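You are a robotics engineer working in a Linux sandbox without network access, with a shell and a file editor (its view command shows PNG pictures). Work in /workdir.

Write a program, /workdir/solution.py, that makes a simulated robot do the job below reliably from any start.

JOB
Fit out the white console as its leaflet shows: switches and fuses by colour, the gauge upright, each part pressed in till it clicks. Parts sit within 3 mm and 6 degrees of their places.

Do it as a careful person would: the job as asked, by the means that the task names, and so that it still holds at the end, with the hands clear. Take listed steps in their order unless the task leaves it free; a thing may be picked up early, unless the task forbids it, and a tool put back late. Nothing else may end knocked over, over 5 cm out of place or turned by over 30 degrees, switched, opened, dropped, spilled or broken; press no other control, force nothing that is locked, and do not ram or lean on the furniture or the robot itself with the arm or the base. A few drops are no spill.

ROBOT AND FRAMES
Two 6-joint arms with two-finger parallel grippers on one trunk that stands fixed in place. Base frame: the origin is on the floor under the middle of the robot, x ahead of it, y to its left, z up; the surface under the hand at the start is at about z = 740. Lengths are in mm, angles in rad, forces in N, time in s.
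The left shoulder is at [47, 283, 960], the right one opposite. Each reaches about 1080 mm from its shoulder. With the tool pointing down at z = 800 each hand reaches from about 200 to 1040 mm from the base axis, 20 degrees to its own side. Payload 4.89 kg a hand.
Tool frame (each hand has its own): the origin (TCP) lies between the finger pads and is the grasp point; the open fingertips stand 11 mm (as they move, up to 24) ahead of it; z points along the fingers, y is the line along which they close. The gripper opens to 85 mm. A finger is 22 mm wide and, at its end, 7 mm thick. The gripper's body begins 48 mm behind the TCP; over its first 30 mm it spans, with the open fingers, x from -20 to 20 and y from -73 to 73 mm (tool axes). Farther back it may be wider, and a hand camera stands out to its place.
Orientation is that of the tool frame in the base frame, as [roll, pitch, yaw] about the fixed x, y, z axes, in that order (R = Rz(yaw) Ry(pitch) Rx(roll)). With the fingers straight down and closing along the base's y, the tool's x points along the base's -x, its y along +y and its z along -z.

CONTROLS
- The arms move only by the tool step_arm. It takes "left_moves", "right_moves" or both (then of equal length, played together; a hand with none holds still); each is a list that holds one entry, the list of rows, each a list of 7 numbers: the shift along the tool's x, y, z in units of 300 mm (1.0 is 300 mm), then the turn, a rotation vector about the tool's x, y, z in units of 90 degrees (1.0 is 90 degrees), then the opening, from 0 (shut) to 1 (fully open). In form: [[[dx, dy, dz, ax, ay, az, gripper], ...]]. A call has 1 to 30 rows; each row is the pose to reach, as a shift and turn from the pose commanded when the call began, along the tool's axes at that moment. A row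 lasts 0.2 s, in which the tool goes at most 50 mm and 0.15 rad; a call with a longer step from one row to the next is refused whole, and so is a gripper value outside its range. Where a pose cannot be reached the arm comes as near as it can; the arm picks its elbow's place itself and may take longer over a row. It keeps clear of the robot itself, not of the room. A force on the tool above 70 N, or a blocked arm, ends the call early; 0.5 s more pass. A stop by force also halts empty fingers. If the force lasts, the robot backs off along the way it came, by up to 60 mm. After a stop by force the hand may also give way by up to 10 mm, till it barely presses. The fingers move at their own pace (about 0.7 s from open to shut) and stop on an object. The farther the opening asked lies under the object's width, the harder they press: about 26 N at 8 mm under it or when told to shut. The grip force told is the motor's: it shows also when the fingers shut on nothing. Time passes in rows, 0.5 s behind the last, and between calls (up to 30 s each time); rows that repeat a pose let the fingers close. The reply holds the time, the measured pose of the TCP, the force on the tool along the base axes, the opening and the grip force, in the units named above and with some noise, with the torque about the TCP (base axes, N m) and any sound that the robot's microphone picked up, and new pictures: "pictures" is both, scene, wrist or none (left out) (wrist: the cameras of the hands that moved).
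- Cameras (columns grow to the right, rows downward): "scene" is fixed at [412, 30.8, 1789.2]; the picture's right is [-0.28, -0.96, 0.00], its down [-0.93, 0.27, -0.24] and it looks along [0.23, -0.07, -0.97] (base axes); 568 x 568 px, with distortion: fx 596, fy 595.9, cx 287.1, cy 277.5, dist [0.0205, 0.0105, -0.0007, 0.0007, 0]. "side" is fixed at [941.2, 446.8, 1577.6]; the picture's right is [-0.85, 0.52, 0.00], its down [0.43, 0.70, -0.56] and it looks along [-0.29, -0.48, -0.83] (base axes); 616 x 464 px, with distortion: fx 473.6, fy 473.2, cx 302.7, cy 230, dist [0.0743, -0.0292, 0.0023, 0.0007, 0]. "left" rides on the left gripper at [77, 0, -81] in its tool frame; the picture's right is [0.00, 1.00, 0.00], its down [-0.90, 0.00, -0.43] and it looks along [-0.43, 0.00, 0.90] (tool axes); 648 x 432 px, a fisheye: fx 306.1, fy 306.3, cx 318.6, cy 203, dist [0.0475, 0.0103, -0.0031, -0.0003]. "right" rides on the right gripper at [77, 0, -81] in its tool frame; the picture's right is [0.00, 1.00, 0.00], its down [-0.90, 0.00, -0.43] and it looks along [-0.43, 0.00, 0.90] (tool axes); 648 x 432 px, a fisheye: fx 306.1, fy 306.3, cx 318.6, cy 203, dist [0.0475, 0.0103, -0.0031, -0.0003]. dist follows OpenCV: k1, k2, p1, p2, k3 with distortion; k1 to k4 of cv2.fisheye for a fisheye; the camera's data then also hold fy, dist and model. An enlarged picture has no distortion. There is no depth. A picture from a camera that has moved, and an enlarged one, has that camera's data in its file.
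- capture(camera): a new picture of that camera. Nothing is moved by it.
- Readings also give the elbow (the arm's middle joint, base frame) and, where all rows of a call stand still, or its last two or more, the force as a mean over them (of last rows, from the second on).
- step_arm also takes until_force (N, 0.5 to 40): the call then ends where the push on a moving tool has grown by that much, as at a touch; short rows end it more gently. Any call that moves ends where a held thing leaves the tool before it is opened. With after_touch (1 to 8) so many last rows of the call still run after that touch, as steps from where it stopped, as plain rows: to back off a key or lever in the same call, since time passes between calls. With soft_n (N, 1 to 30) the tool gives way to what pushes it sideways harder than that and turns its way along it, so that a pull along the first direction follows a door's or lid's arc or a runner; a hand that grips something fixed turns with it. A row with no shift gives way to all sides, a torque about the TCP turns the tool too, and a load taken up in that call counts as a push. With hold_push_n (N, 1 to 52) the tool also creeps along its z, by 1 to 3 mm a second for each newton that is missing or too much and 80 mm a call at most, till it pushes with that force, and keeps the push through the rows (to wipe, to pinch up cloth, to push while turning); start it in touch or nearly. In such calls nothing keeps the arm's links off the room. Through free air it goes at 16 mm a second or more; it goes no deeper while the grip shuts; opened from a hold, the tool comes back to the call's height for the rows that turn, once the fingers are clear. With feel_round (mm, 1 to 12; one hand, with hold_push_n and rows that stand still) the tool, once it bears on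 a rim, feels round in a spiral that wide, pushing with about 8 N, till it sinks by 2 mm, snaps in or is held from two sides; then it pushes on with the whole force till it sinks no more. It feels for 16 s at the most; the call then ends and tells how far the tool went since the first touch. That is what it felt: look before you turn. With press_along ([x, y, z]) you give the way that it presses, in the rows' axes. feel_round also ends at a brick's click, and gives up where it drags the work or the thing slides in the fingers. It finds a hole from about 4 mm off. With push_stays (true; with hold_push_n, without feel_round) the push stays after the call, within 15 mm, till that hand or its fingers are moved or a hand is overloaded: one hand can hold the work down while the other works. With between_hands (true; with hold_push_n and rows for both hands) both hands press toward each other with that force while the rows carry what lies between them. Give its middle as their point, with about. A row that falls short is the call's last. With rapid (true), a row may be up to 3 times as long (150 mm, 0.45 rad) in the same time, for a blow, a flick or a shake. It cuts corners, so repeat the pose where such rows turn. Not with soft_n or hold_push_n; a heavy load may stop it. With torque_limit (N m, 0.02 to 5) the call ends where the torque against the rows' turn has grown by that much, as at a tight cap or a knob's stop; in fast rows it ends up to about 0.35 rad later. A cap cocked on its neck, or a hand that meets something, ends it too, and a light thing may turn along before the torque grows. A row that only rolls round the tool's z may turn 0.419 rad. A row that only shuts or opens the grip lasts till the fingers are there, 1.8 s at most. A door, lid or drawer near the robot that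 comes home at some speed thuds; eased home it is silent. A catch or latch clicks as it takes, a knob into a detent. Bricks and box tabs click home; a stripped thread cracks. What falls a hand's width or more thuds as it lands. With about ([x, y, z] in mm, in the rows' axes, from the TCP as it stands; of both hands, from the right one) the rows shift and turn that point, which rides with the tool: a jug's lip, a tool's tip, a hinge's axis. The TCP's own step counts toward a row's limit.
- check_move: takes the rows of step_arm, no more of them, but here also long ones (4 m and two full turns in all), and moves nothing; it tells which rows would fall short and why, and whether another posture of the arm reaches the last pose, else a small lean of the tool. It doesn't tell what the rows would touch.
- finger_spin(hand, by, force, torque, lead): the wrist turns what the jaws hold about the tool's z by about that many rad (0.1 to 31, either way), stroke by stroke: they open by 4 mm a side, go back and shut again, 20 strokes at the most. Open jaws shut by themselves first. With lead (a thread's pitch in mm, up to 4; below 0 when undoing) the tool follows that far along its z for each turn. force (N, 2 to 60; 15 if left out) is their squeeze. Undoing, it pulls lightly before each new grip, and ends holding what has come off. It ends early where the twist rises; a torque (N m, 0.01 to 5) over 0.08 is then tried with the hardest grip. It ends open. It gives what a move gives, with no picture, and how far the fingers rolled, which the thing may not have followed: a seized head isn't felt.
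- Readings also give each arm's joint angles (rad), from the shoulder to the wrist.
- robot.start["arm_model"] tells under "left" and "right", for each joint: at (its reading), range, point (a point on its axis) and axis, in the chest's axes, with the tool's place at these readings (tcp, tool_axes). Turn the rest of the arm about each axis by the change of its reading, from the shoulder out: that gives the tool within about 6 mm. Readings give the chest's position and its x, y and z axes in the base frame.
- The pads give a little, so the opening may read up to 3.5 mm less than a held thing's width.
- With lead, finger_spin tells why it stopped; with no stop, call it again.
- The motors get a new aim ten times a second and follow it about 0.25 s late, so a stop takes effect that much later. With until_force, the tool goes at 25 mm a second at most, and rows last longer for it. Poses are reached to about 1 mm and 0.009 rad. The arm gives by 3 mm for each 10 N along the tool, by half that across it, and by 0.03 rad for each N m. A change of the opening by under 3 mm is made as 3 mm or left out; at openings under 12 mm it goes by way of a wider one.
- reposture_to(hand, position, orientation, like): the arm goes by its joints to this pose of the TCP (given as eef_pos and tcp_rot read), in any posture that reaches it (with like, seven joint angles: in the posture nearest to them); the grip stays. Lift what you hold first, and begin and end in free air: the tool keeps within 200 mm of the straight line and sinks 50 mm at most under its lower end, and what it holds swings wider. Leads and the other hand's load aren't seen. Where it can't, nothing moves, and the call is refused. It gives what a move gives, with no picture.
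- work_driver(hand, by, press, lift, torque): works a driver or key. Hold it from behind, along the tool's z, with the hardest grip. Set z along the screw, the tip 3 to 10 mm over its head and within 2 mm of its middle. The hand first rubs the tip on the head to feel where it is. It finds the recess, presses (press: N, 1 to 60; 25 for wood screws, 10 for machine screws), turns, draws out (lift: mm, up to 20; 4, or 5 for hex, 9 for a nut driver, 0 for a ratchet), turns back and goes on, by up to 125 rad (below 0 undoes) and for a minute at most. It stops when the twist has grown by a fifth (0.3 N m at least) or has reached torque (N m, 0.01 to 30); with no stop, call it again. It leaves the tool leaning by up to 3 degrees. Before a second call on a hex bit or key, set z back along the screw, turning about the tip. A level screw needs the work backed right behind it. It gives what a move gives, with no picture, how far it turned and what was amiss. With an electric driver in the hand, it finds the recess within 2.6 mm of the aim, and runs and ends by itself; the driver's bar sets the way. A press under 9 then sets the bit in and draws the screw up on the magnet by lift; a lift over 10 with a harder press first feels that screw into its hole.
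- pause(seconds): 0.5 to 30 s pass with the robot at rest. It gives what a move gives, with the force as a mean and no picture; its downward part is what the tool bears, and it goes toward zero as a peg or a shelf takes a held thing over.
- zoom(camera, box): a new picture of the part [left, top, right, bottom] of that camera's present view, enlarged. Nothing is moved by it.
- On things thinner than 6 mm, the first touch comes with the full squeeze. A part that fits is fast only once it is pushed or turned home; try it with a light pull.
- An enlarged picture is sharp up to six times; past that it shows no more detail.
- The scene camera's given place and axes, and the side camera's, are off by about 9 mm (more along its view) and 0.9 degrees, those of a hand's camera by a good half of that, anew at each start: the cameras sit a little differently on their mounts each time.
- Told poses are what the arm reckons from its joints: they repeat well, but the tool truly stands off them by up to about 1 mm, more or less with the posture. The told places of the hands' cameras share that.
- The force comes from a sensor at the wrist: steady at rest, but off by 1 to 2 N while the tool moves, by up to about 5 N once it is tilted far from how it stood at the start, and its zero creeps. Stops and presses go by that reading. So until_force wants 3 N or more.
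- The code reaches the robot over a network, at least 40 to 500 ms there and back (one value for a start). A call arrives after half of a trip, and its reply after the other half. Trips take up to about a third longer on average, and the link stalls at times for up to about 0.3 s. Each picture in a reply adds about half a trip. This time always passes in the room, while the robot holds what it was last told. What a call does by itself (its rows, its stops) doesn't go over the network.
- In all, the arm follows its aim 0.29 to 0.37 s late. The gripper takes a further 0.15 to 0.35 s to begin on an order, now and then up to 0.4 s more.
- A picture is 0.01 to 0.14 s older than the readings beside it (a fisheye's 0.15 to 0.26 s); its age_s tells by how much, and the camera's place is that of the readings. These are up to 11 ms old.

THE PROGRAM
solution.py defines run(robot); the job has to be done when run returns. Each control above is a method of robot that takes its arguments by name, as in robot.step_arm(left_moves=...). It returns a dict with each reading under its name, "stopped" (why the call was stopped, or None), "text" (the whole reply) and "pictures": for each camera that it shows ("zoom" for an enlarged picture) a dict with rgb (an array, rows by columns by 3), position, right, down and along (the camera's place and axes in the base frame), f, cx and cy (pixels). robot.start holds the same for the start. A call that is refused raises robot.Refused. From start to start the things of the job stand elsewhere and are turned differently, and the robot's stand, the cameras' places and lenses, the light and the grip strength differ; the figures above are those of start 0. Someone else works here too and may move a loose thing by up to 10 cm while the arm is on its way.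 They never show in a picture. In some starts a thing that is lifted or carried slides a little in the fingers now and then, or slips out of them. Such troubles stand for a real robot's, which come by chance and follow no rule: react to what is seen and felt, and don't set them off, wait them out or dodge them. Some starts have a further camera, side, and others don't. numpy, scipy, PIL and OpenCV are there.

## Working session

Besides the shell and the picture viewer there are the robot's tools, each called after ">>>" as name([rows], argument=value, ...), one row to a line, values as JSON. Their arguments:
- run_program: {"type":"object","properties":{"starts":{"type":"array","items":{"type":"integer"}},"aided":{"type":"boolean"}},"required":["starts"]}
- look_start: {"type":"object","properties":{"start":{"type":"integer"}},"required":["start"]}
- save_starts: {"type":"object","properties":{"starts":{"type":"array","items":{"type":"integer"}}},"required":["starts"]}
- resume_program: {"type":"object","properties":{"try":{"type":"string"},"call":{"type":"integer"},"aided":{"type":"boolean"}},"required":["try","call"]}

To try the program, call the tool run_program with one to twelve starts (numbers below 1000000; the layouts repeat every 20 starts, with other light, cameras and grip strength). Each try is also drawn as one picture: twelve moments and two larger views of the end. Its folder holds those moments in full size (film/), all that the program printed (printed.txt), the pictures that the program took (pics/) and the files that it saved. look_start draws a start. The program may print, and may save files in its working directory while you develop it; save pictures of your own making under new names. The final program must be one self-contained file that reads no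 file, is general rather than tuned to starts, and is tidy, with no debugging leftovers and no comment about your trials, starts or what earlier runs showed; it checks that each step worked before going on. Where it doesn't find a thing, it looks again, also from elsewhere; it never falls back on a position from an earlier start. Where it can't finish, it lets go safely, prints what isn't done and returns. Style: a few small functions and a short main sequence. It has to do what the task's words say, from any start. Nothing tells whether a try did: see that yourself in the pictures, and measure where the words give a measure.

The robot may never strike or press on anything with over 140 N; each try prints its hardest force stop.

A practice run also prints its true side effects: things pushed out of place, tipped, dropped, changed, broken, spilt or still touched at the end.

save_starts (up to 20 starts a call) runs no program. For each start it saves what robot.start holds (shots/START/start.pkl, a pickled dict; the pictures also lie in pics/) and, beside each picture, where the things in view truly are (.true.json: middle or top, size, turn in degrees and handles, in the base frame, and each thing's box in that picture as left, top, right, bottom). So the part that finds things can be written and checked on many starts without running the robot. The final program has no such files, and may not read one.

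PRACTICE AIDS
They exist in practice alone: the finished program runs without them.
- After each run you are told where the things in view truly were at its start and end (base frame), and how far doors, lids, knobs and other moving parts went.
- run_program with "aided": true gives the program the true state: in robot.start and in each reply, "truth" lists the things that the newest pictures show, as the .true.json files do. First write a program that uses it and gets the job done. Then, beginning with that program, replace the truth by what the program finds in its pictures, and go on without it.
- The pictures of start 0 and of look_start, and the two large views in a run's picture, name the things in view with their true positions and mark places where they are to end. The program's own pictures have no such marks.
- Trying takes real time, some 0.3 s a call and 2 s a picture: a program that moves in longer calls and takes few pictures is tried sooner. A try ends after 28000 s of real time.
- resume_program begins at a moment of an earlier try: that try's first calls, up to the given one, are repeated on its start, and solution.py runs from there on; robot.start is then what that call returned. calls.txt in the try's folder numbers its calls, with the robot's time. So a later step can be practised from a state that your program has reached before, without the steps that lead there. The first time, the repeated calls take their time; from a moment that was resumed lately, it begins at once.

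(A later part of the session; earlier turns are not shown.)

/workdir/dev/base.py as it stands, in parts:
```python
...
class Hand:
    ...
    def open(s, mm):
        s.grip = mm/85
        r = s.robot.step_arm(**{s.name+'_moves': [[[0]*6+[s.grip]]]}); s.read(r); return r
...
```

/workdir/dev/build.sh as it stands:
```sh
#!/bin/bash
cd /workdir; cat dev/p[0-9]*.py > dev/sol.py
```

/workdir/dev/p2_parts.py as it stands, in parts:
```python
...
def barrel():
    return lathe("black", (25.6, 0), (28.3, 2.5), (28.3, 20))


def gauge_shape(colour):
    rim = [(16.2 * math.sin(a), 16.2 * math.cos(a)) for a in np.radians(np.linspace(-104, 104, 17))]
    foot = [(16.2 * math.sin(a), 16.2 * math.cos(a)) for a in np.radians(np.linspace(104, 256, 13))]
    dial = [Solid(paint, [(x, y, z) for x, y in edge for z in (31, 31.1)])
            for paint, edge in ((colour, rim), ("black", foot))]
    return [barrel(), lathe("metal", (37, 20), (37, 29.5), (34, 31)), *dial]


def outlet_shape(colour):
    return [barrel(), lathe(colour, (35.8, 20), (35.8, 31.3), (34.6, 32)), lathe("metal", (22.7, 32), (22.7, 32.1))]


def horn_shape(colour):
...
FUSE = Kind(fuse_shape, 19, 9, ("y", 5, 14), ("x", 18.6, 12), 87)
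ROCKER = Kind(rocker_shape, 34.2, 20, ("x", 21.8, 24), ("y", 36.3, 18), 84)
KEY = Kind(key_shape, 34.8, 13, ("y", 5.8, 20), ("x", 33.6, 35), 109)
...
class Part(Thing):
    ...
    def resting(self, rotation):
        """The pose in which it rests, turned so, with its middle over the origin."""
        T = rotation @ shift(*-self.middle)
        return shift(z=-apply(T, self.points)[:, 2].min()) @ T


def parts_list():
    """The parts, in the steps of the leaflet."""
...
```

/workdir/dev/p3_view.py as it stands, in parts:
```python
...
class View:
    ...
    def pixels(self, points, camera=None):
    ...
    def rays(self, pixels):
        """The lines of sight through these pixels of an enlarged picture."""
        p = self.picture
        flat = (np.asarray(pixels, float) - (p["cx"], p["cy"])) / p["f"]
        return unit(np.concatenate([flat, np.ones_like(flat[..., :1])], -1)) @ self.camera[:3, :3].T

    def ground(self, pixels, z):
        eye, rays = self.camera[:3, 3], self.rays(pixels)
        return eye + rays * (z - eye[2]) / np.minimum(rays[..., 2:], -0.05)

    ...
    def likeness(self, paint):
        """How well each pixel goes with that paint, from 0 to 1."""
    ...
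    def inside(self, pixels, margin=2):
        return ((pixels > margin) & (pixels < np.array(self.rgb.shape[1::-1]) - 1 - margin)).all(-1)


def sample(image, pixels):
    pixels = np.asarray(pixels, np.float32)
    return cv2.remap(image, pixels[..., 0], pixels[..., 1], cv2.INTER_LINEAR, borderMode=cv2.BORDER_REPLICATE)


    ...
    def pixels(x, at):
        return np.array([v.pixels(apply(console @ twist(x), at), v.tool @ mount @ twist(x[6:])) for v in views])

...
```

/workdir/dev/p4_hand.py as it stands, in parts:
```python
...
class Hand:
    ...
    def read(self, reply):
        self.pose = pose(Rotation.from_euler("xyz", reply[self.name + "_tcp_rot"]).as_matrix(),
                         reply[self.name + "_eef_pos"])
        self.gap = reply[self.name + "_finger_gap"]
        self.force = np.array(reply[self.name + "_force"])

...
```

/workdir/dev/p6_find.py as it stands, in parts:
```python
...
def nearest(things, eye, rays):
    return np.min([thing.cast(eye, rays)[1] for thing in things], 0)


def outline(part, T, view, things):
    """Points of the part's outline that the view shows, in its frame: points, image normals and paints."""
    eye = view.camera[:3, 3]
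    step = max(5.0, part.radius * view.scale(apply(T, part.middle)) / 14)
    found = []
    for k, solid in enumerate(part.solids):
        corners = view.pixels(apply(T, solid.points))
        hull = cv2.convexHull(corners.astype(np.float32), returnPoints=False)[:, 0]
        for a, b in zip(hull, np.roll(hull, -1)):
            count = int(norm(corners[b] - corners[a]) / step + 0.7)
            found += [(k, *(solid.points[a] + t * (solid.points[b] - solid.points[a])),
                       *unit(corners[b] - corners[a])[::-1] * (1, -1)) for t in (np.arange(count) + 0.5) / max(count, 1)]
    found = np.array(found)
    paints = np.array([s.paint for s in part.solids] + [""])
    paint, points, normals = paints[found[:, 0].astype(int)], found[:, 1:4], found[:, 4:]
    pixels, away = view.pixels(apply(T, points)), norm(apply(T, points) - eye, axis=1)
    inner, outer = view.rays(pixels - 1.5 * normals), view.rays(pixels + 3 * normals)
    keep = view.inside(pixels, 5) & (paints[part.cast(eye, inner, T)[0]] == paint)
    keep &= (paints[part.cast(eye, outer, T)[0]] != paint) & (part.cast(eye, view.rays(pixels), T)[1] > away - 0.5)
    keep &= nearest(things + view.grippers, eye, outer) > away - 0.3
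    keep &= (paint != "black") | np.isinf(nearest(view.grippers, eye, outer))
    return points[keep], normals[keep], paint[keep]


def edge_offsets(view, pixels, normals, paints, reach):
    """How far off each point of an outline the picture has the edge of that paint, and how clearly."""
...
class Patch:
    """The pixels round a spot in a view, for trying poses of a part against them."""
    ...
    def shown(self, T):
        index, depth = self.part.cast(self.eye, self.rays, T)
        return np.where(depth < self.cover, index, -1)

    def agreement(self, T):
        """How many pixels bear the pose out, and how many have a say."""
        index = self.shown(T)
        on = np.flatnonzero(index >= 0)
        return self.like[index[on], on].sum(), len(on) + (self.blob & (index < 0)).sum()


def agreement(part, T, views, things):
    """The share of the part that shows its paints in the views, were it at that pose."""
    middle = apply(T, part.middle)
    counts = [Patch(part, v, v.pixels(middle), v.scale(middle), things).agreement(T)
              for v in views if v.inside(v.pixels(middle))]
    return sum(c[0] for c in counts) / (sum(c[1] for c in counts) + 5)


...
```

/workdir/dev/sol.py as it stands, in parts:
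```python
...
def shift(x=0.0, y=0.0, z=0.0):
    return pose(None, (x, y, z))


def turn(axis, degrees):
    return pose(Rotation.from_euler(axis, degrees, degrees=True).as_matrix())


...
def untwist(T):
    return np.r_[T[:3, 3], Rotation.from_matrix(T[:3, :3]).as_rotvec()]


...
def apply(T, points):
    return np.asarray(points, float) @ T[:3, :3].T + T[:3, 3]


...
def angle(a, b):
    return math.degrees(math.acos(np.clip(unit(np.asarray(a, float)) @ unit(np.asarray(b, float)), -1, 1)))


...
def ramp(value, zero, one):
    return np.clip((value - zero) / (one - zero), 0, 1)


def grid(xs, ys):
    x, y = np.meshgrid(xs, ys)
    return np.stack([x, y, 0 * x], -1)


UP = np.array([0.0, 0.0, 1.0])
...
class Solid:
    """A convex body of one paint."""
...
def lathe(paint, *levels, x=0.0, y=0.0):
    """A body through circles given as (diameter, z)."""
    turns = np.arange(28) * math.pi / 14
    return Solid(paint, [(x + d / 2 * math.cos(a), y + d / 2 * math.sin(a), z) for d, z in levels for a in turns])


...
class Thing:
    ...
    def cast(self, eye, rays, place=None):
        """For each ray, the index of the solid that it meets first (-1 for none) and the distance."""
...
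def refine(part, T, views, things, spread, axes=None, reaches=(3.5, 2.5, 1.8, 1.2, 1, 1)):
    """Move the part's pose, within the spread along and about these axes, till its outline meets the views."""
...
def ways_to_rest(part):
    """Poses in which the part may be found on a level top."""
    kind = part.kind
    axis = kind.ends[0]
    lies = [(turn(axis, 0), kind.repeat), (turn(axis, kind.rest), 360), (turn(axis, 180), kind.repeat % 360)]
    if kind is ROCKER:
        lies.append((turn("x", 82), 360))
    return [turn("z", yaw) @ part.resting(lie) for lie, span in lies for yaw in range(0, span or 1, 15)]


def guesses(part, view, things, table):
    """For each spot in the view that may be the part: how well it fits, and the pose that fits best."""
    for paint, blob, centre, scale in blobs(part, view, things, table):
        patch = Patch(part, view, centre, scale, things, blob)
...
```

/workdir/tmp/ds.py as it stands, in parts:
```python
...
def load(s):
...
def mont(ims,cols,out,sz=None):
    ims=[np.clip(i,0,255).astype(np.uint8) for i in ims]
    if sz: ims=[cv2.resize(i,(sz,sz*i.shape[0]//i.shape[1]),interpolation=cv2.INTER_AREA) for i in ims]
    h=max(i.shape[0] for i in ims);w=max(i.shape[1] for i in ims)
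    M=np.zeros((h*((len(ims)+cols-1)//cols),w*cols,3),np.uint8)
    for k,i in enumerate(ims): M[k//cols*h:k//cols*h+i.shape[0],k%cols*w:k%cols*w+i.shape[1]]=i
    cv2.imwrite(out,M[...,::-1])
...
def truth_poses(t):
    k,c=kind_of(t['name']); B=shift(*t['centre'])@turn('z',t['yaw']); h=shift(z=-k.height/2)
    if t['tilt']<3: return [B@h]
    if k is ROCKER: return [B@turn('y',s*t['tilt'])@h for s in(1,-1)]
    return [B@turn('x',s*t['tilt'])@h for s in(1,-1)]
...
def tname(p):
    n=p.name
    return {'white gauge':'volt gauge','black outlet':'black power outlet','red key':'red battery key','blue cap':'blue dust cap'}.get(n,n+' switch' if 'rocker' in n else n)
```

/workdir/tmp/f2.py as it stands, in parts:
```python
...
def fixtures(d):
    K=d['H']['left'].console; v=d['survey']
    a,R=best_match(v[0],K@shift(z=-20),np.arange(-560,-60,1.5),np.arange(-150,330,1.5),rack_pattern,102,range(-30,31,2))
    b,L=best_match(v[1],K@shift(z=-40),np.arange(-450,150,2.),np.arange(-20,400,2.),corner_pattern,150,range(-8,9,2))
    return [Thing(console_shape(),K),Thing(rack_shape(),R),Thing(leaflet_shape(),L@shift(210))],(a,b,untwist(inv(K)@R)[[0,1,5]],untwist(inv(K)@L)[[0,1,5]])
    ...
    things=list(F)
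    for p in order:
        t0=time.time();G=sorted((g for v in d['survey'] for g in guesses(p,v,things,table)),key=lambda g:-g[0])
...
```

View /workdir/tmp/a.png

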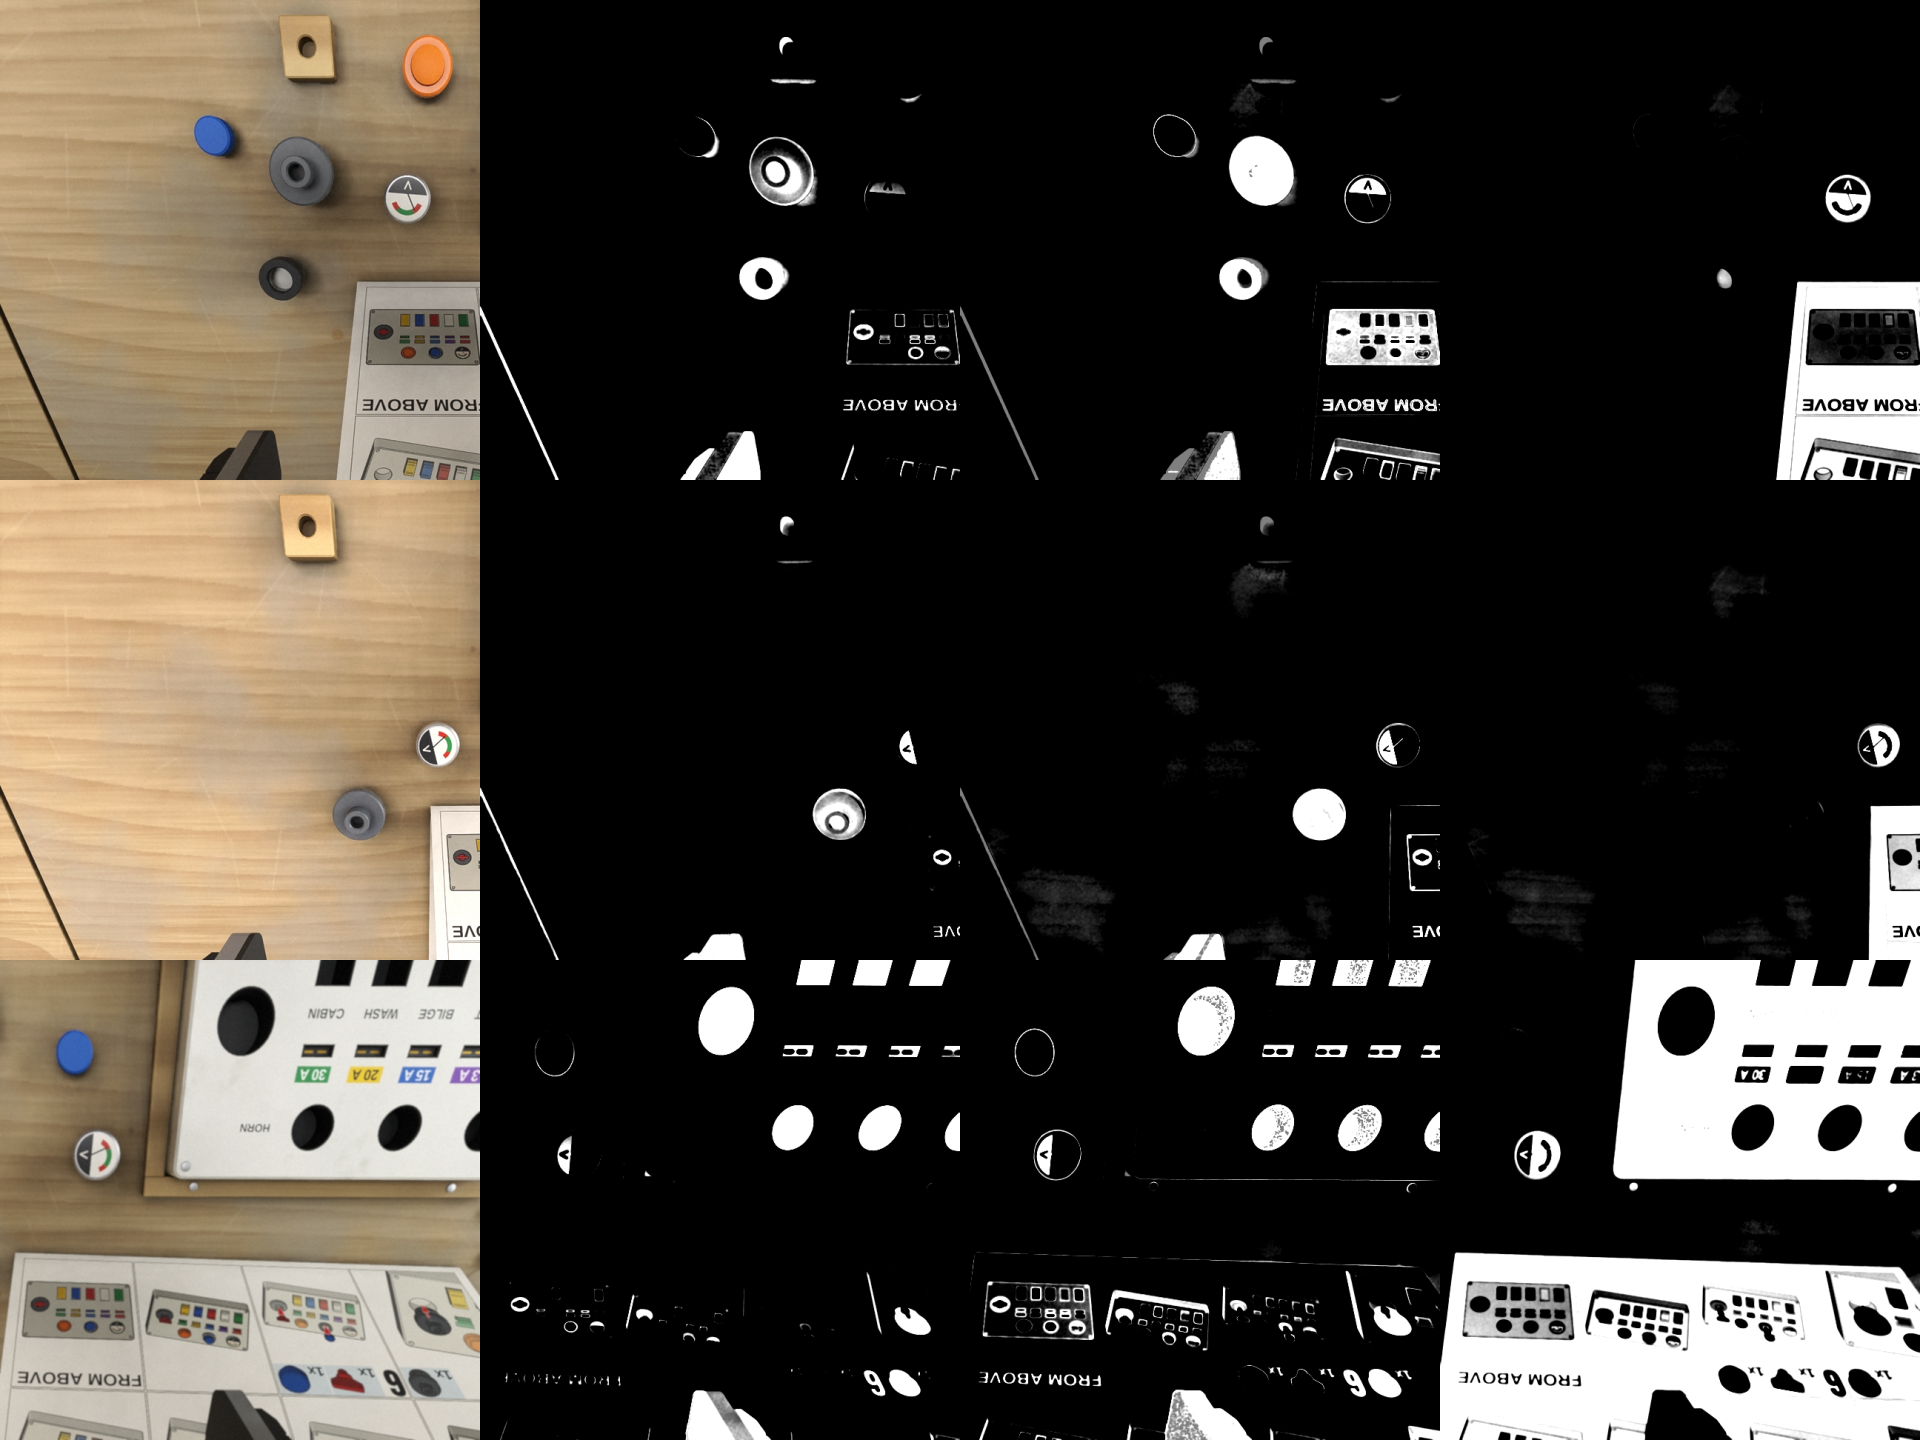

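```bash
cd /workdir; cat > tmp/f3.py <<'E'
exec(open('tmp/f2.py').read().split("if __name__=='__main__':\n  for s")[0])
ims=[]
P={p.name:p for p in sum(parts_list(),[])}
for s in (38,25):
    d=load(s);F,_=fixtures(d)
    for n,z in (('white gauge',31),('black outlet',32)):
        p=P[n];V=[v for v in d['close'] if v.name==tname(p)];T=truth_poses(d['T'][tname(p)])[0]
        T2=refine(p,T,V,F,(5,5,1,1e-4,1e-4,.3));print(n,untwist(inv(T)@T2))
        for v in V:
            xs=np.arange(-20,20,.1);im=np.ascontiguousarray(sample(v.rgb,v.pixels(apply(T2@shift(z=z),grid(xs,-xs)))).astype(np.uint8))
            for k in range(0,400,50): cv2.line(im,(k,195),(k,205),(0,255,255));cv2.line(im,(195,k),(205,k),(0,255,255))
            ims.append(im)
mont(ims,4,'tmp/a.png')
E
python tmp/f3.py
```

```text
white gauge [-0.05 -0.36  1.63 -0.    0.   -0.  ]
black outlet [0.08 0.18 0.98 0.   0.   0.01]
white gauge [-0.41 -0.28  0.82  0.    0.    0.  ]
black outlet [-0.29 -0.27  0.61  0.   -0.    0.01]
```

View /workdir/tmp/a.png

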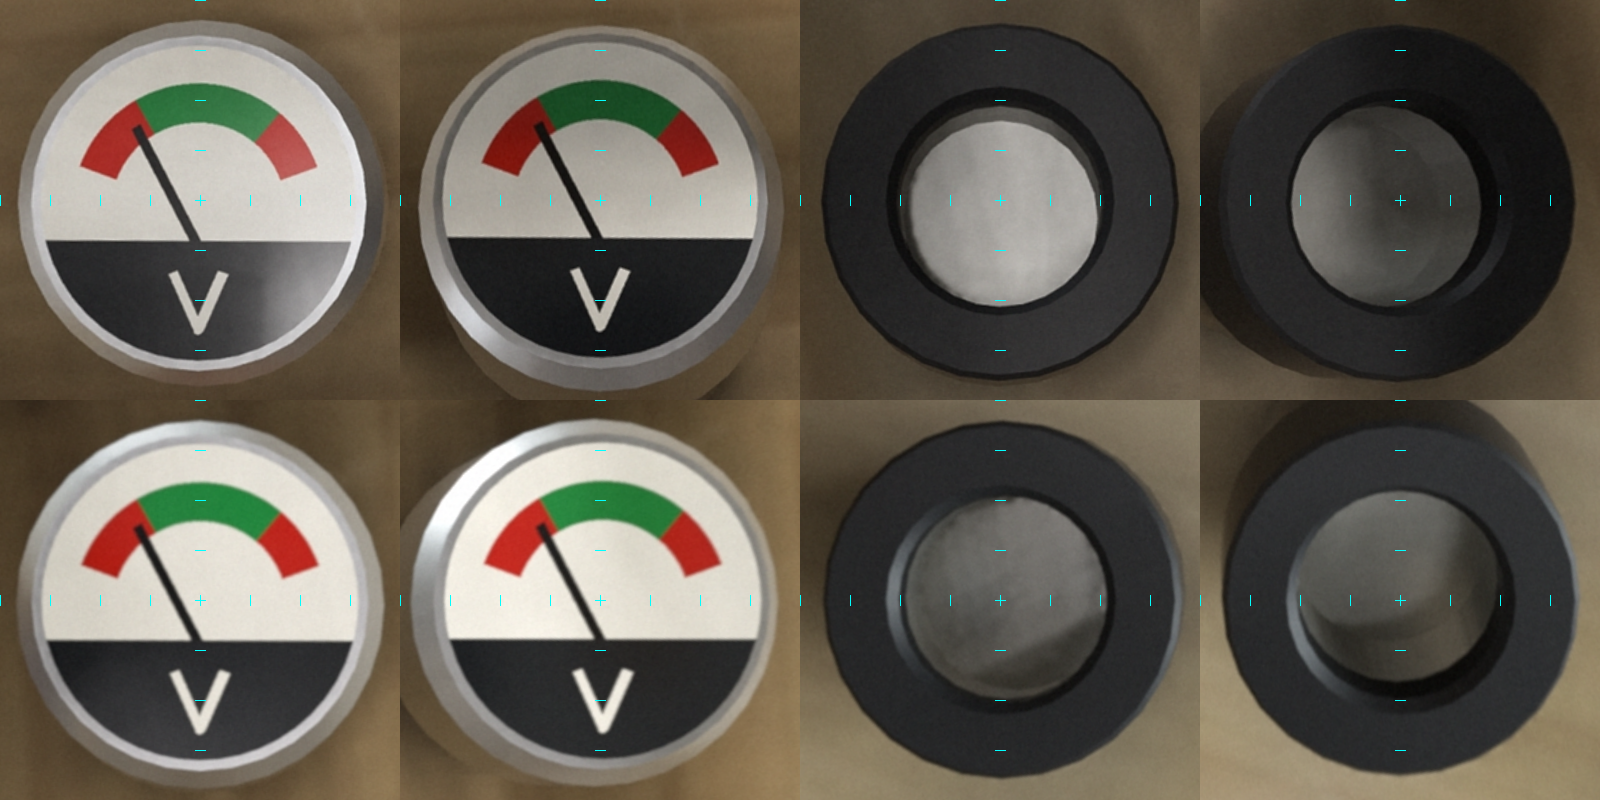

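```bash
cd /workdir; python - <<'E'
s=open('dev/p2_parts.py').read()
i=s.index('def gauge_shape');j=s.index('def outlet_shape')
s=s[:i]+'''def gauge_shape(colour):
    def arc(paint, first, last, radii, y, z):
        turns = np.radians(np.arange(first, last + 1, 10))
        return Solid(paint, [(r * math.sin(a), y + r * math.cos(a), h) for a in turns for r in radii for h in (31, z)])

    return [barrel(), lathe("metal", (37, 20), (37, 29.5), (34, 31)),
            arc(colour, -105, 105, [15.9], 0, 31.1), arc("black", 105, 255, [15.9], 0, 31.1),
            *(arc(paint, a, b, (8.8, 12.8), -1, 31.2) for paint, a, b in
              (("red", -70, -30), ("green", -30, 0), ("green", 0, 40), ("red", 40, 70)))]


'''+s[j:]
open('dev/p2_parts.py','w').write(s)
s=open('dev/p6_find.py').read()
s=s.replace('''    keep = view.inside(pixels, 5) & (paints[part.cast(eye, inner, T)[0]] == paint)
    keep &= (paints[part.cast(eye, outer, T)[0]] != paint) & (part.cast(eye, view.rays(pixels), T)[1] > away - 0.5)
''','''    beside = paints[part.cast(eye, outer, T)[0]]
    keep = view.inside(pixels, 5) & (paints[part.cast(eye, inner, T)[0]] == paint) & (beside != paint)
    keep &= ((paint != "metal") | (beside == "")) & (part.cast(eye, view.rays(pixels), T)[1] > away - 0.5)
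''')
i=s.index('def agreement(part, T');
s=s[:i]+'''def quality(part, T, views, things):
    """How well the views bear the pose out, by paints and by edges: near 1 where it is right."""
    middle, counts, edges = apply(T, part.middle), [(0, 5)], [[0]]
    for view in views:
        centre, scale = view.pixels(middle), view.scale(middle)
        points, normals, paints = outline(part, T, view, things)
        if view.inside(centre) and len(points):
            counts.append(Patch(part, view, centre, scale, things).agreement(T))
            offset, weight = edge_offsets(view, view.pixels(apply(T, points)), normals, paints, max(1.5 * scale, 4))
            edges.append(ramp(weight, 0, 0.3) * ramp(abs(offset) / scale, 1.3, 0.6))
    good, count = np.sum(counts, 0)
    return good / count * np.concatenate(edges).mean() ** 0.5


def blobs(part, view, things, table):
    """The spots of about the part's size that show its paints, and that no known thing accounts for."""
    for paint in (part.colour, "black")[:2 if part.colour == "white" else 1]:
        mask = (view.likeness(paint) > 0.5).astype(np.uint8)
        alike = ("any", paint, "black" if paint == "grey" else paint)
        for thing in things + view.grippers:
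            for solid in thing.solids:
                if isinstance(thing, Part) or solid.paint in alike or thing in view.grippers:
                    corners = np.clip(view.pixels(apply(thing.pose, solid.points)), -3000, 3000).astype(np.int32)
                    cv2.fillConvexPoly(mask, cv2.convexHull(corners), 0)
                    cv2.polylines(mask, [cv2.convexHull(corners)], True, 0, 3)
        count, labels, stats, centres = cv2.connectedComponentsWithStats(
            cv2.morphologyEx(mask, cv2.MORPH_OPEN, np.ones((3, 3))))
        for i in range(1, count):
            scale = view.scale(view.ground(centres[i], table))
            size, area = stats[i, 2:4].max() / scale / part.radius, stats[i, 4] / (scale * part.radius) ** 2
            if 0.6 < size < 3 and area > 0.12 and view.inside(centres[i], part.radius * scale / 2):
                yield paint, labels == i, centres[i], scale


def ways_to_rest(part, table, level):
    """Groups of poses in which the part may be found on the table, or on a top at that level."""
    kind, axis = part.kind, part.kind.ends[0]
    lies = [(turn(axis, kind.rest), 360), (turn(axis, 180), kind.repeat % 360)]
    lies += [(turn("x", 82), 360)] * (kind is ROCKER) + [(np.eye(4), kind.repeat)] * (kind not in (FUSE, KEY))
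    rests = [(z, *lie) for z in ((table, level) if level > table + 1 else (table,)) for lie in lies]
    rests += [(level - kind.stem, np.eye(4), kind.repeat)] * (level > table + 16)
    for z, lie, span in rests:
        yield [shift(z=z) @ turn("z", yaw) @ part.resting(lie) for yaw in range(0, span or 1, 15)]


def guesses(part, view, things, table, allowed):
    """Poses in which the part would account for a spot in the view, each with the share that agrees."""
    for paint, blob, centre, scale in blobs(part, view, things, table):
        if not allowed(view.ground(centre, table + 10)):
            continue
        patch = Patch(part, view, centre, scale, things, blob)
        painted = np.array([s.paint == paint for s in part.solids] + [False])
        ray = view.rays(centre[None])
        level = patch.eye[2] + ray[0, 2] * nearest([t for t in things if not isinstance(t, Part)], patch.eye, ray)[0]
        for poses in ways_to_rest(part, table, float(level)):
            tried = []
            for T in poses:
                height = apply(T, part.middle)[2]
                spot = view.ground(centre, height)
                T = shift(*spot[:2]) @ T
                mine = painted[patch.shown(T)]
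                if mine.any():
                    T = shift(*spot - view.ground(patch.pixels[mine].mean(0), height)) @ T
                    good, count = patch.agreement(T)
                    tried.append((good / (count + 5), T))
            if tried:
                yield *max(tried, key=lambda t: t[0]), view


def search(part, views, things, table, allowed):
    """The pose of the part that the views bear out best, and its quality."""
    found = [(0, None)]
    ranked = sorted((g for view in views for g in guesses(part, view, things, table, allowed)), key=lambda g: -g[0])
    for share, T, view in ranked[:8]:
        if share > max(0.35, ranked[0][0] - 0.3):
            T = refine(part, T, [view], things, ON_TOP, reaches=(5, 3, 1.8, 1.2))
            found.append((quality(part, T, views, things), T))
    return max(found, key=lambda f: f[0])


ON_TOP = (5, 5, 0.01, 1e-4, 1e-4, 0.3)
ANY_WAY = (5, 5, 5, 0.25, 0.25, 0.3)
'''
open('dev/p6_find.py','w').write(s)
s=open('tmp/f2.py').read()
i=s.index("    for p in order:")
s=s[:i]+'''    K=F[0].pose
    def allowed(p):
        x,y,_=apply(inv(K),p); return -440<x<500 and abs(y)<340
    out=[]
    for p in order:
        t0=time.time();t=d['T'][tname(p)];c=np.array(t['centre'])
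        fq,_=search(p,d['survey'],things,table,lambda q:allowed(q) and norm((q-c)[:2])>35)
        t0=time.time();q,T=search(p,d['survey'],things,table,allowed)
        if T is None: print('  ',p.name,'NONE');continue
        p.pose=T;things.append(p);e=apply(T,p.middle)-c
        if q<.7 or fq>q-.25 or norm(e)>2.5 or abs(angle(T[:3,2],UP)-t['tilt'])>5: print(f"   {p.name:20s} {q:.2f} false {fq:.2f} err {e} tilt {angle(T[:3,2],UP):.0f}/{t['tilt']} {time.time()-t0:.1f}s")
'''
open('tmp/f2.py','w').write(s)
E
dev/build.sh; export OMP_NUM_THREADS=1; (python tmp/f2.py 21 23 25 26 27 29 > tmp/o1.txt 2>&1 &  python tmp/f2.py 31 32 34 35 37 38 > tmp/o2.txt 2>&1; wait); cat tmp/o1.txt tmp/o2.txt
```

```text
21 (0.8592269420623779, 0.8779678344726562, array([-270.5,   82.5,    0. ]), array([-158.  ,  166.  ,    0.03])) 0.9689016342163086
Traceback (most recent call last):
  File "/workdir/tmp/f2.py", line 22, in <module>
    fq,_=search(p,d['survey'],things,table,lambda q:allowed(q) and norm((q-c)[:2])>35)
         ~~~~~~^^^^^^^^^^^^^^^^^^^^^^^^^^^^^^^^^^^^^^^^^^^^^^^^^^^^^^^^^^^^^^^^^^^^^^^
  File "/workdir/dev/sol.py", line 776, in search
    ranked = sorted((g for view in views for g in guesses(part, view, things, table, allowed)), key=lambda g: -g[0])
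  File "/workdir/dev/sol.py", line 776, in <genexpr>
    ranked = sorted((g for view in views for g in guesses(part, view, things, table, allowed)), key=lambda g: -g[0])
                                                  ~~~~~~~^^^^^^^^^^^^^^^^^^^^^^^^^^^^^^^^^^^^
  File "/workdir/dev/sol.py", line 758, in guesses
    for poses in ways_to_rest(part, table, float(level)):
                 ~~~~~~~~~~~~^^^^^^^^^^^^^^^^^^^^^^^^^^^
  File "/workdir/dev/sol.py", line 744, in ways_to_rest
    rests += [(level - kind.stem, np.eye(4), kind.repeat)] * (level > table + 16)
             ~~~~~~~~~~~~~~~~~~~~~~~~~~~~~~~~~~~~~~~~~~~~~~^~~~~~~~~~~~~~~~~~~~~~
TypeError: can't multiply sequence by non-int of type 'numpy.bool'
31 (0.8712415099143982, 0.9169548749923706, array([-273.5,   79.5,   -0. ]), array([-230.  ,  186.  ,    0.03])) 0.96781325340271
Traceback (most recent call last):
  File "/workdir/tmp/f2.py", line 22, in <module>
    fq,_=search(p,d['survey'],things,table,lambda q:allowed(q) and norm((q-c)[:2])>35)
         ~~~~~~^^^^^^^^^^^^^^^^^^^^^^^^^^^^^^^^^^^^^^^^^^^^^^^^^^^^^^^^^^^^^^^^^^^^^^^
  File "/workdir/dev/sol.py", line 776, in search
    ranked = sorted((g for view in views for g in guesses(part, view, things, table, allowed)), key=lambda g: -g[0])
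  File "/workdir/dev/sol.py", line 776, in <genexpr>
    ranked = sorted((g for view in views for g in guesses(part, view, things, table, allowed)), key=lambda g: -g[0])
                                                  ~~~~~~~^^^^^^^^^^^^^^^^^^^^^^^^^^^^^^^^^^^^
  File "/workdir/dev/sol.py", line 758, in guesses
    for poses in ways_to_rest(part, table, float(level)):
                 ~~~~~~~~~~~~^^^^^^^^^^^^^^^^^^^^^^^^^^^
  File "/workdir/dev/sol.py", line 744, in ways_to_rest
    rests += [(level - kind.stem, np.eye(4), kind.repeat)] * (level > table + 16)
             ~~~~~~~~~~~~~~~~~~~~~~~~~~~~~~~~~~~~~~~~~~~~~~^~~~~~~~~~~~~~~~~~~~~~
TypeError: can't multiply sequence by non-int of type 'numpy.bool'
```

```bash
cd /workdir; python - <<'E'
s=open('dev/p6_find.py').read()
s=s.replace('''    lies += [(turn("x", 82), 360)] * (kind is ROCKER) + [(np.eye(4), kind.repeat)] * (kind not in (FUSE, KEY))
    rests = [(z, *lie) for z in ((table, level) if level > table + 1 else (table,)) for lie in lies]
    rests += [(level - kind.stem, np.eye(4), kind.repeat)] * (level > table + 16)
''','''    if kind is ROCKER:
        lies.append((turn("x", 82), 360))
    if kind not in (FUSE, KEY):
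        lies.append((np.eye(4), kind.repeat))
    rests = [(z, *lie) for z in ((table, level) if level > table + 1 else (table,)) for lie in lies]
    if level > table + 16:
        rests.append((level - kind.stem, np.eye(4), kind.repeat))
''').replace("float(level)","level")
open('dev/p6_find.py','w').write(s)
E
dev/build.sh; wc -l dev/sol.py; export OMP_NUM_THREADS=1; time (python tmp/f2.py 21 23 25 26 27 29 > tmp/o1.txt 2>&1 &  python tmp/f2.py 31 32 34 35 37 38 > tmp/o2.txt 2>&1; wait); cat tmp/o1.txt tmp/o2.txt
```

```text
789 dev/sol.py
21 (0.8592269420623779, 0.8779678344726562, array([-270.5,   82.5,    0. ]), array([-158.  ,  166.  ,    0.03])) 0.9270730018615723
   green rocker         0.63 false 0.00 err [ 0.78 -2.2  -0.51] tilt 84/84 2.7s
   blue rocker          0.66 false 0.33 err [ 1.25  0.02 -0.51] tilt 84/84 2.0s
   orange horn button   0.66 false 0.20 err [ 0.61 -1.13  0.08] tilt 0/0 3.8s
   blue cap             0.98 false 0.30 err [ 1.36 -1.62 -0.67] tilt 180/0 1.2s
   white rocker         0.78 false 0.48 err [ 2.45  0.23 -0.51] tilt 84/84 4.3s
   white gauge          0.69 false 0.54 err [ 1.02 -0.64  0.18] tilt 0/0 5.5s
   red fuse             0.60 false 0.21 err [ 0.45 -1.72 -0.27] tilt 87/87 1.2s
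   green fuse           0.58 false 0.00 err [ 0.39 -0.59 -3.27] tilt 87/76 1.1s
23 (0.7030044794082642, 0.8934794664382935, array([-317.  ,   72.  ,   -0.07]), array([-194.,  204.,    0.])) 0.7675578594207764
   white rocker         0.39 false 0.35 err [-0.88  0.03  0.12] tilt 84/84 3.6s
   yellow fuse          0.39 false 0.00 err [-0.21  2.37 -4.64] tilt 87/106 0.4s
25 (0.8434454798698425, 0.8920295238494873, array([-270.5,   81. ,   -0. ]), array([-148.  ,  178.  ,   -0.03])) 0.9683680534362793
   green fuse           0.92 false 0.00 err [-0.    1.28 -4.62] tilt 87/93 0.5s
26 (0.8396315574645996, 0.9141127467155457, array([-324.5 ,   49.5 ,   -0.03]), array([-220.,  196.,   -0.])) 0.9462096691131592
   blue cap             0.77 false 0.22 err [ 1.36  2.43 -1.1 ] tilt 0/0 1.2s
   white gauge          0.77 false 0.54 err [ 0.1   0.41 -0.25] tilt 0/0 6.4s
27 (0.8448950052261353, 0.8663265109062195, array([-270.5,   84. ,    0. ]), array([-62.  , 200.  ,  -0.03])) 0.8737399578094482
   green rocker         0.66 false 0.00 err [ 1.48 -2.25  0.67] tilt 84/84 2.2s
   red rocker           0.63 false 0.21 err [ 0.65 -2.79  0.86] tilt 0/0 1.4s
   yellow rocker        0.46 false 0.00 err [0.29 0.76 0.67] tilt 84/84 0.9s
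   orange horn button   0.65 false 0.00 err [ 0.06 -0.25  1.26] tilt 0/0 2.9s
   white gauge          0.73 false 0.53 err [-0.75  0.85  1.36] tilt 0/0 7.6s
   black outlet         0.65 false 0.29 err [-1.81 -0.11  0.81] tilt 0/0 2.5s
   red fuse             0.69 false 0.22 err [ 1.63 -2.74  0.91] tilt 87/87 1.2s
   purple fuse          0.58 false 0.00 err [ 3.18 -0.43  0.91] tilt 87/87 0.7s
   blue fuse            0.63 false 0.00 err [1.29 0.77 0.91] tilt 87/87 0.6s
   green fuse           0.95 false 0.06 err [ 2.15 -1.18  0.91] tilt 87/87 0.6s
29 (0.7870619893074036, 0.9295395612716675, array([-272.,   81.,    0.]), array([-208.,  204.,    0.])) 0.6407432556152344
   green rocker         0.64 false 0.00 err [ 0.2   0.5  -0.46] tilt 84/86 1.9s
   red rocker           0.65 false 0.24 err [-0.03 -0.35 -0.27] tilt 0/0 0.9s
   white gauge          0.58 false 0.48 err [-0.61  1.27  0.23] tilt 0/0 7.0s
   red fuse             0.68 false 0.00 err [ 1.49  0.84 -2.22] tilt 87/73 0.4s
   yellow fuse          0.64 false 0.00 err [ 0.12  1.27 -0.22] tilt 87/87 0.7s
31 (0.8712415099143982, 0.9169548749923706, array([-273.5,   79.5,   -0. ]), array([-230.  ,  186.  ,    0.03])) 0.6425614356994629
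   red key              0.57 false 0.32 err [-1.84 -0.16  0.86] tilt 109/109 0.6s
   white rocker         0.51 false 0.31 err [-1.31 -0.67  0.37] tilt 84/84 2.9s
   red fuse             0.83 false 0.00 err [ 1.05 -2.21  0.61] tilt 87/87 0.3s
32 (0.8588570952415466, 0.8983354568481445, array([-272. ,   82.5,   -0. ]), array([-226.,  184.,   -0.])) 0.780470609664917
   white rocker         0.54 false 0.27 err [0.32 0.77 0.29] tilt 84/84 4.4s
   blue fuse            0.67 false 0.00 err [1.29 1.71 0.87] tilt 180/180 0.4s
34 (0.6272975206375122, 0.9117795825004578, array([-282.5 ,   63.  ,    0.03]), array([-210.  ,  208.  ,   -0.07])) 1.0588757991790771
   orange horn button   0.69 false 0.05 err [ 0.33 -1.46  0.87] tilt 0/0 1.1s
   white rocker         0.64 false 0.24 err [ 1.7  -0.75  0.29] tilt 84/84 4.9s
   white gauge          0.46 false 0.41 err [-0.12 -0.18  0.97] tilt 0/0 6.9s
   red fuse             0.63 false 0.20 err [-0.22  0.62 -2.47] tilt 87/106 2.9s
   blue fuse            0.69 false 0.00 err [ 0.16 -0.02  7.72] tilt 180/0 0.6s
   yellow fuse          0.18 false 0.18 err [-108.68 -229.43   27.95] tilt 180/0 2.1s
35 (0.8223583102226257, 0.8788232803344727, array([-272. ,   79.5,   -0. ]), array([-208.,  204.,   -0.])) 1.1692173480987549
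   orange horn button   0.59 false 0.00 err [-0.65  0.14  0.54] tilt 0/0 0.8s
   white gauge          0.65 false 0.33 err [-0.49 -1.52  0.64] tilt 0/0 9.9s
37 (0.7858535051345825, 0.8792571425437927, array([-293.  ,   91.5 ,   -0.07]), array([-170.,  176.,    0.])) 0.846106767654419
   white gauge          0.50 false 0.31 err [0.89 0.25 0.32] tilt 0/0 6.8s
   yellow fuse          0.78 false 0.00 err [-0.64  0.25 -3.12] tilt 87/104 0.4s
38 (0.7817174792289734, 0.8899051547050476, array([-272.,   81.,   -0.]), array([-64., 154.,  -0.])) 0.6364238262176514
   white gauge          0.43 false 0.43 err [120.48 295.58   2.85] tilt 80/0 6.2s
   purple fuse          0.55 false 0.00 err [-0.45 -0.47  0.89] tilt 180/180 0.5s
   yellow fuse          0.68 false 0.13 err [-0.74  1.15 -2.45] tilt 87/107 0.6s
real	5m4.012s
user	9m35.728s
sys	0m3.270s
```

```bash
cd /workdir; cat > tmp/f4.py <<'E'
exec(open('tmp/f2.py').read().split("if __name__=='__main__':\n  for s")[0])
P={tname(p):p for p in sum(parts_list(),[])}
for s in map(int,sys.argv[1:]):
    d=load(s);R={'left':[],'right':[]}
    for n,p in P.items():
        t=d['T'][n];V=[v for v in d['close'] if v.name==n]
        if p.kind is FUSE and t['tilt']!=87: continue
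        c=np.array(t['centre']);best=max(((quality(p,T:=refine(p,T0,V[:1],[],ON_TOP),V[:1],[]),T) for T0 in truth_poses(t)),key=lambda x:x[0])[1]
        row=[]
        for v in V:
            T=refine(p,best,[v],[],ON_TOP);row+=[*(apply(T,p.middle)-c)[:2],quality(p,T,[v],[])]
        T=refine(p,best,V,[],ANY_WAY);row+=[*(apply(T,p.middle)-c),angle(T[2,:3],best[2,:3]),quality(p,T,V,[])]
        R[V[0].hand.name].append(row)
    for h,r in R.items():
        r=np.array(r);print(s,h[0],'K',d['H'][h].console[:3,3],'mean',r.mean(0),'\n       sd',r.std(0),'minq',r[:,[2,5,10]].min(0))
E
export OMP_NUM_THREADS=1; time (python tmp/f4.py 21 27 29 > tmp/o1.txt 2>&1 &  python tmp/f4.py 25 31 38 > tmp/o2.txt 2>&1; wait); cat tmp/o1.txt tmp/o2.txt
```

```text
21 l K [629.42 -16.93 779.58] mean [ 0.62 -0.42  0.94  0.49 -0.36  0.89  0.55 -0.48 -0.26  1.8   0.93] 
       sd [0.31 0.23 0.04 0.27 0.22 0.07 0.25 0.24 0.54 0.82 0.03] minq [0.86 0.76 0.87]
21 r K [629.33 -16.83 780.2 ] mean [ 0.31 -0.63  0.89  0.63 -0.64  0.87  0.48 -0.7   0.63  2.4   0.89] 
       sd [0.25 0.4  0.17 0.42 0.37 0.11 0.51 0.55 0.78 2.02 0.13] minq [0.51 0.71 0.61]
27 l K [629.52  83.54 780.76] mean [ 0.64 -0.81  0.97  1.38 -0.01  0.92  0.51 -0.33  1.81  1.95  0.93] 
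       sd [0.38 0.45 0.02 0.47 0.46 0.06 0.33 0.4  0.49 1.23 0.03] minq [0.92 0.75 0.84]
27 r K [628.68  84.09 779.97] mean [-0.32  0.27  0.92 -0.05  0.37  0.87 -0.11  0.39  0.45  2.18  0.91] 
       sd [0.35 0.46 0.09 0.29 0.33 0.09 0.41 0.44 0.25 1.47 0.08] minq [0.73 0.73 0.73]
29 l K [629.03 134.18 779.63] mean [ 0.48  0.13  0.95  0.1   0.21  0.91  0.42  0.17 -0.49  0.85  0.93] 
       sd [0.22 0.27 0.05 0.27 0.22 0.04 0.24 0.19 0.4  0.65 0.04] minq [0.83 0.83 0.84]
29 r K [628.63 135.29 779.4 ] mean [ 0.45  1.08  0.95  0.23  0.82  0.86  0.53  1.17 -0.39  1.74  0.92] 
       sd [0.27 0.22 0.04 0.38 0.31 0.1  0.44 0.5  0.62 1.9  0.05] minq [0.87 0.74 0.84]
25 l K [728.79  35.27 779.23] mean [-0.43  1.07  0.97 -0.69  1.3   0.93 -0.48  1.13 -0.28  1.36  0.95] 
       sd [0.33 0.41 0.01 0.35 0.43 0.04 0.32 0.38 0.24 0.71 0.02] minq [0.95 0.86 0.92]
25 r K [728.85  33.27 780.13] mean [-0.23 -0.26  0.96  0.23 -0.19  0.87 -0.2  -0.29  0.9   1.46  0.91] 
       sd [0.38 0.19 0.03 0.4  0.31 0.08 0.51 0.38 0.55 0.78 0.05] minq [0.91 0.76 0.83]
31 l K [728.88  33.31 780.46] mean [ 0.84 -1.24  0.95  0.65 -0.95  0.87  0.75 -1.08 -0.06  1.53  0.91] 
       sd [0.44 0.37 0.04 0.4  0.37 0.11 0.36 0.37 0.43 0.89 0.05] minq [0.84 0.67 0.82]
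31 r K [729.42  34.05 781.14] mean [ 0.16 -0.21  0.94  0.8  -0.07  0.87  0.27 -0.02  1.39  2.94  0.91] 
       sd [0.34 0.34 0.07 0.38 0.32 0.09 0.7  0.45 0.8  2.41 0.06] minq [0.8  0.74 0.78]
38 l K [728.93 -15.91 780.39] mean [ 0.11 -0.06  0.95  0.26  0.07  0.88 -0.01  0.08  0.66  2.23  0.92] 
       sd [0.18 0.39 0.03 0.29 0.4  0.04 0.13 0.34 0.22 1.2  0.03] minq [0.87 0.83 0.86]
38 r K [729.17 -15.83 780.3 ] mean [0.1  0.34 0.91 0.61 0.06 0.87 0.21 0.2  1.1  2.1  0.9 ] 
       sd [0.27 0.28 0.1  0.38 0.28 0.1  0.77 0.3  0.62 2.31 0.09] minq [0.7  0.73 0.71]
real	0m28.895s
user	0m51.637s
sys	0m2.775s
```

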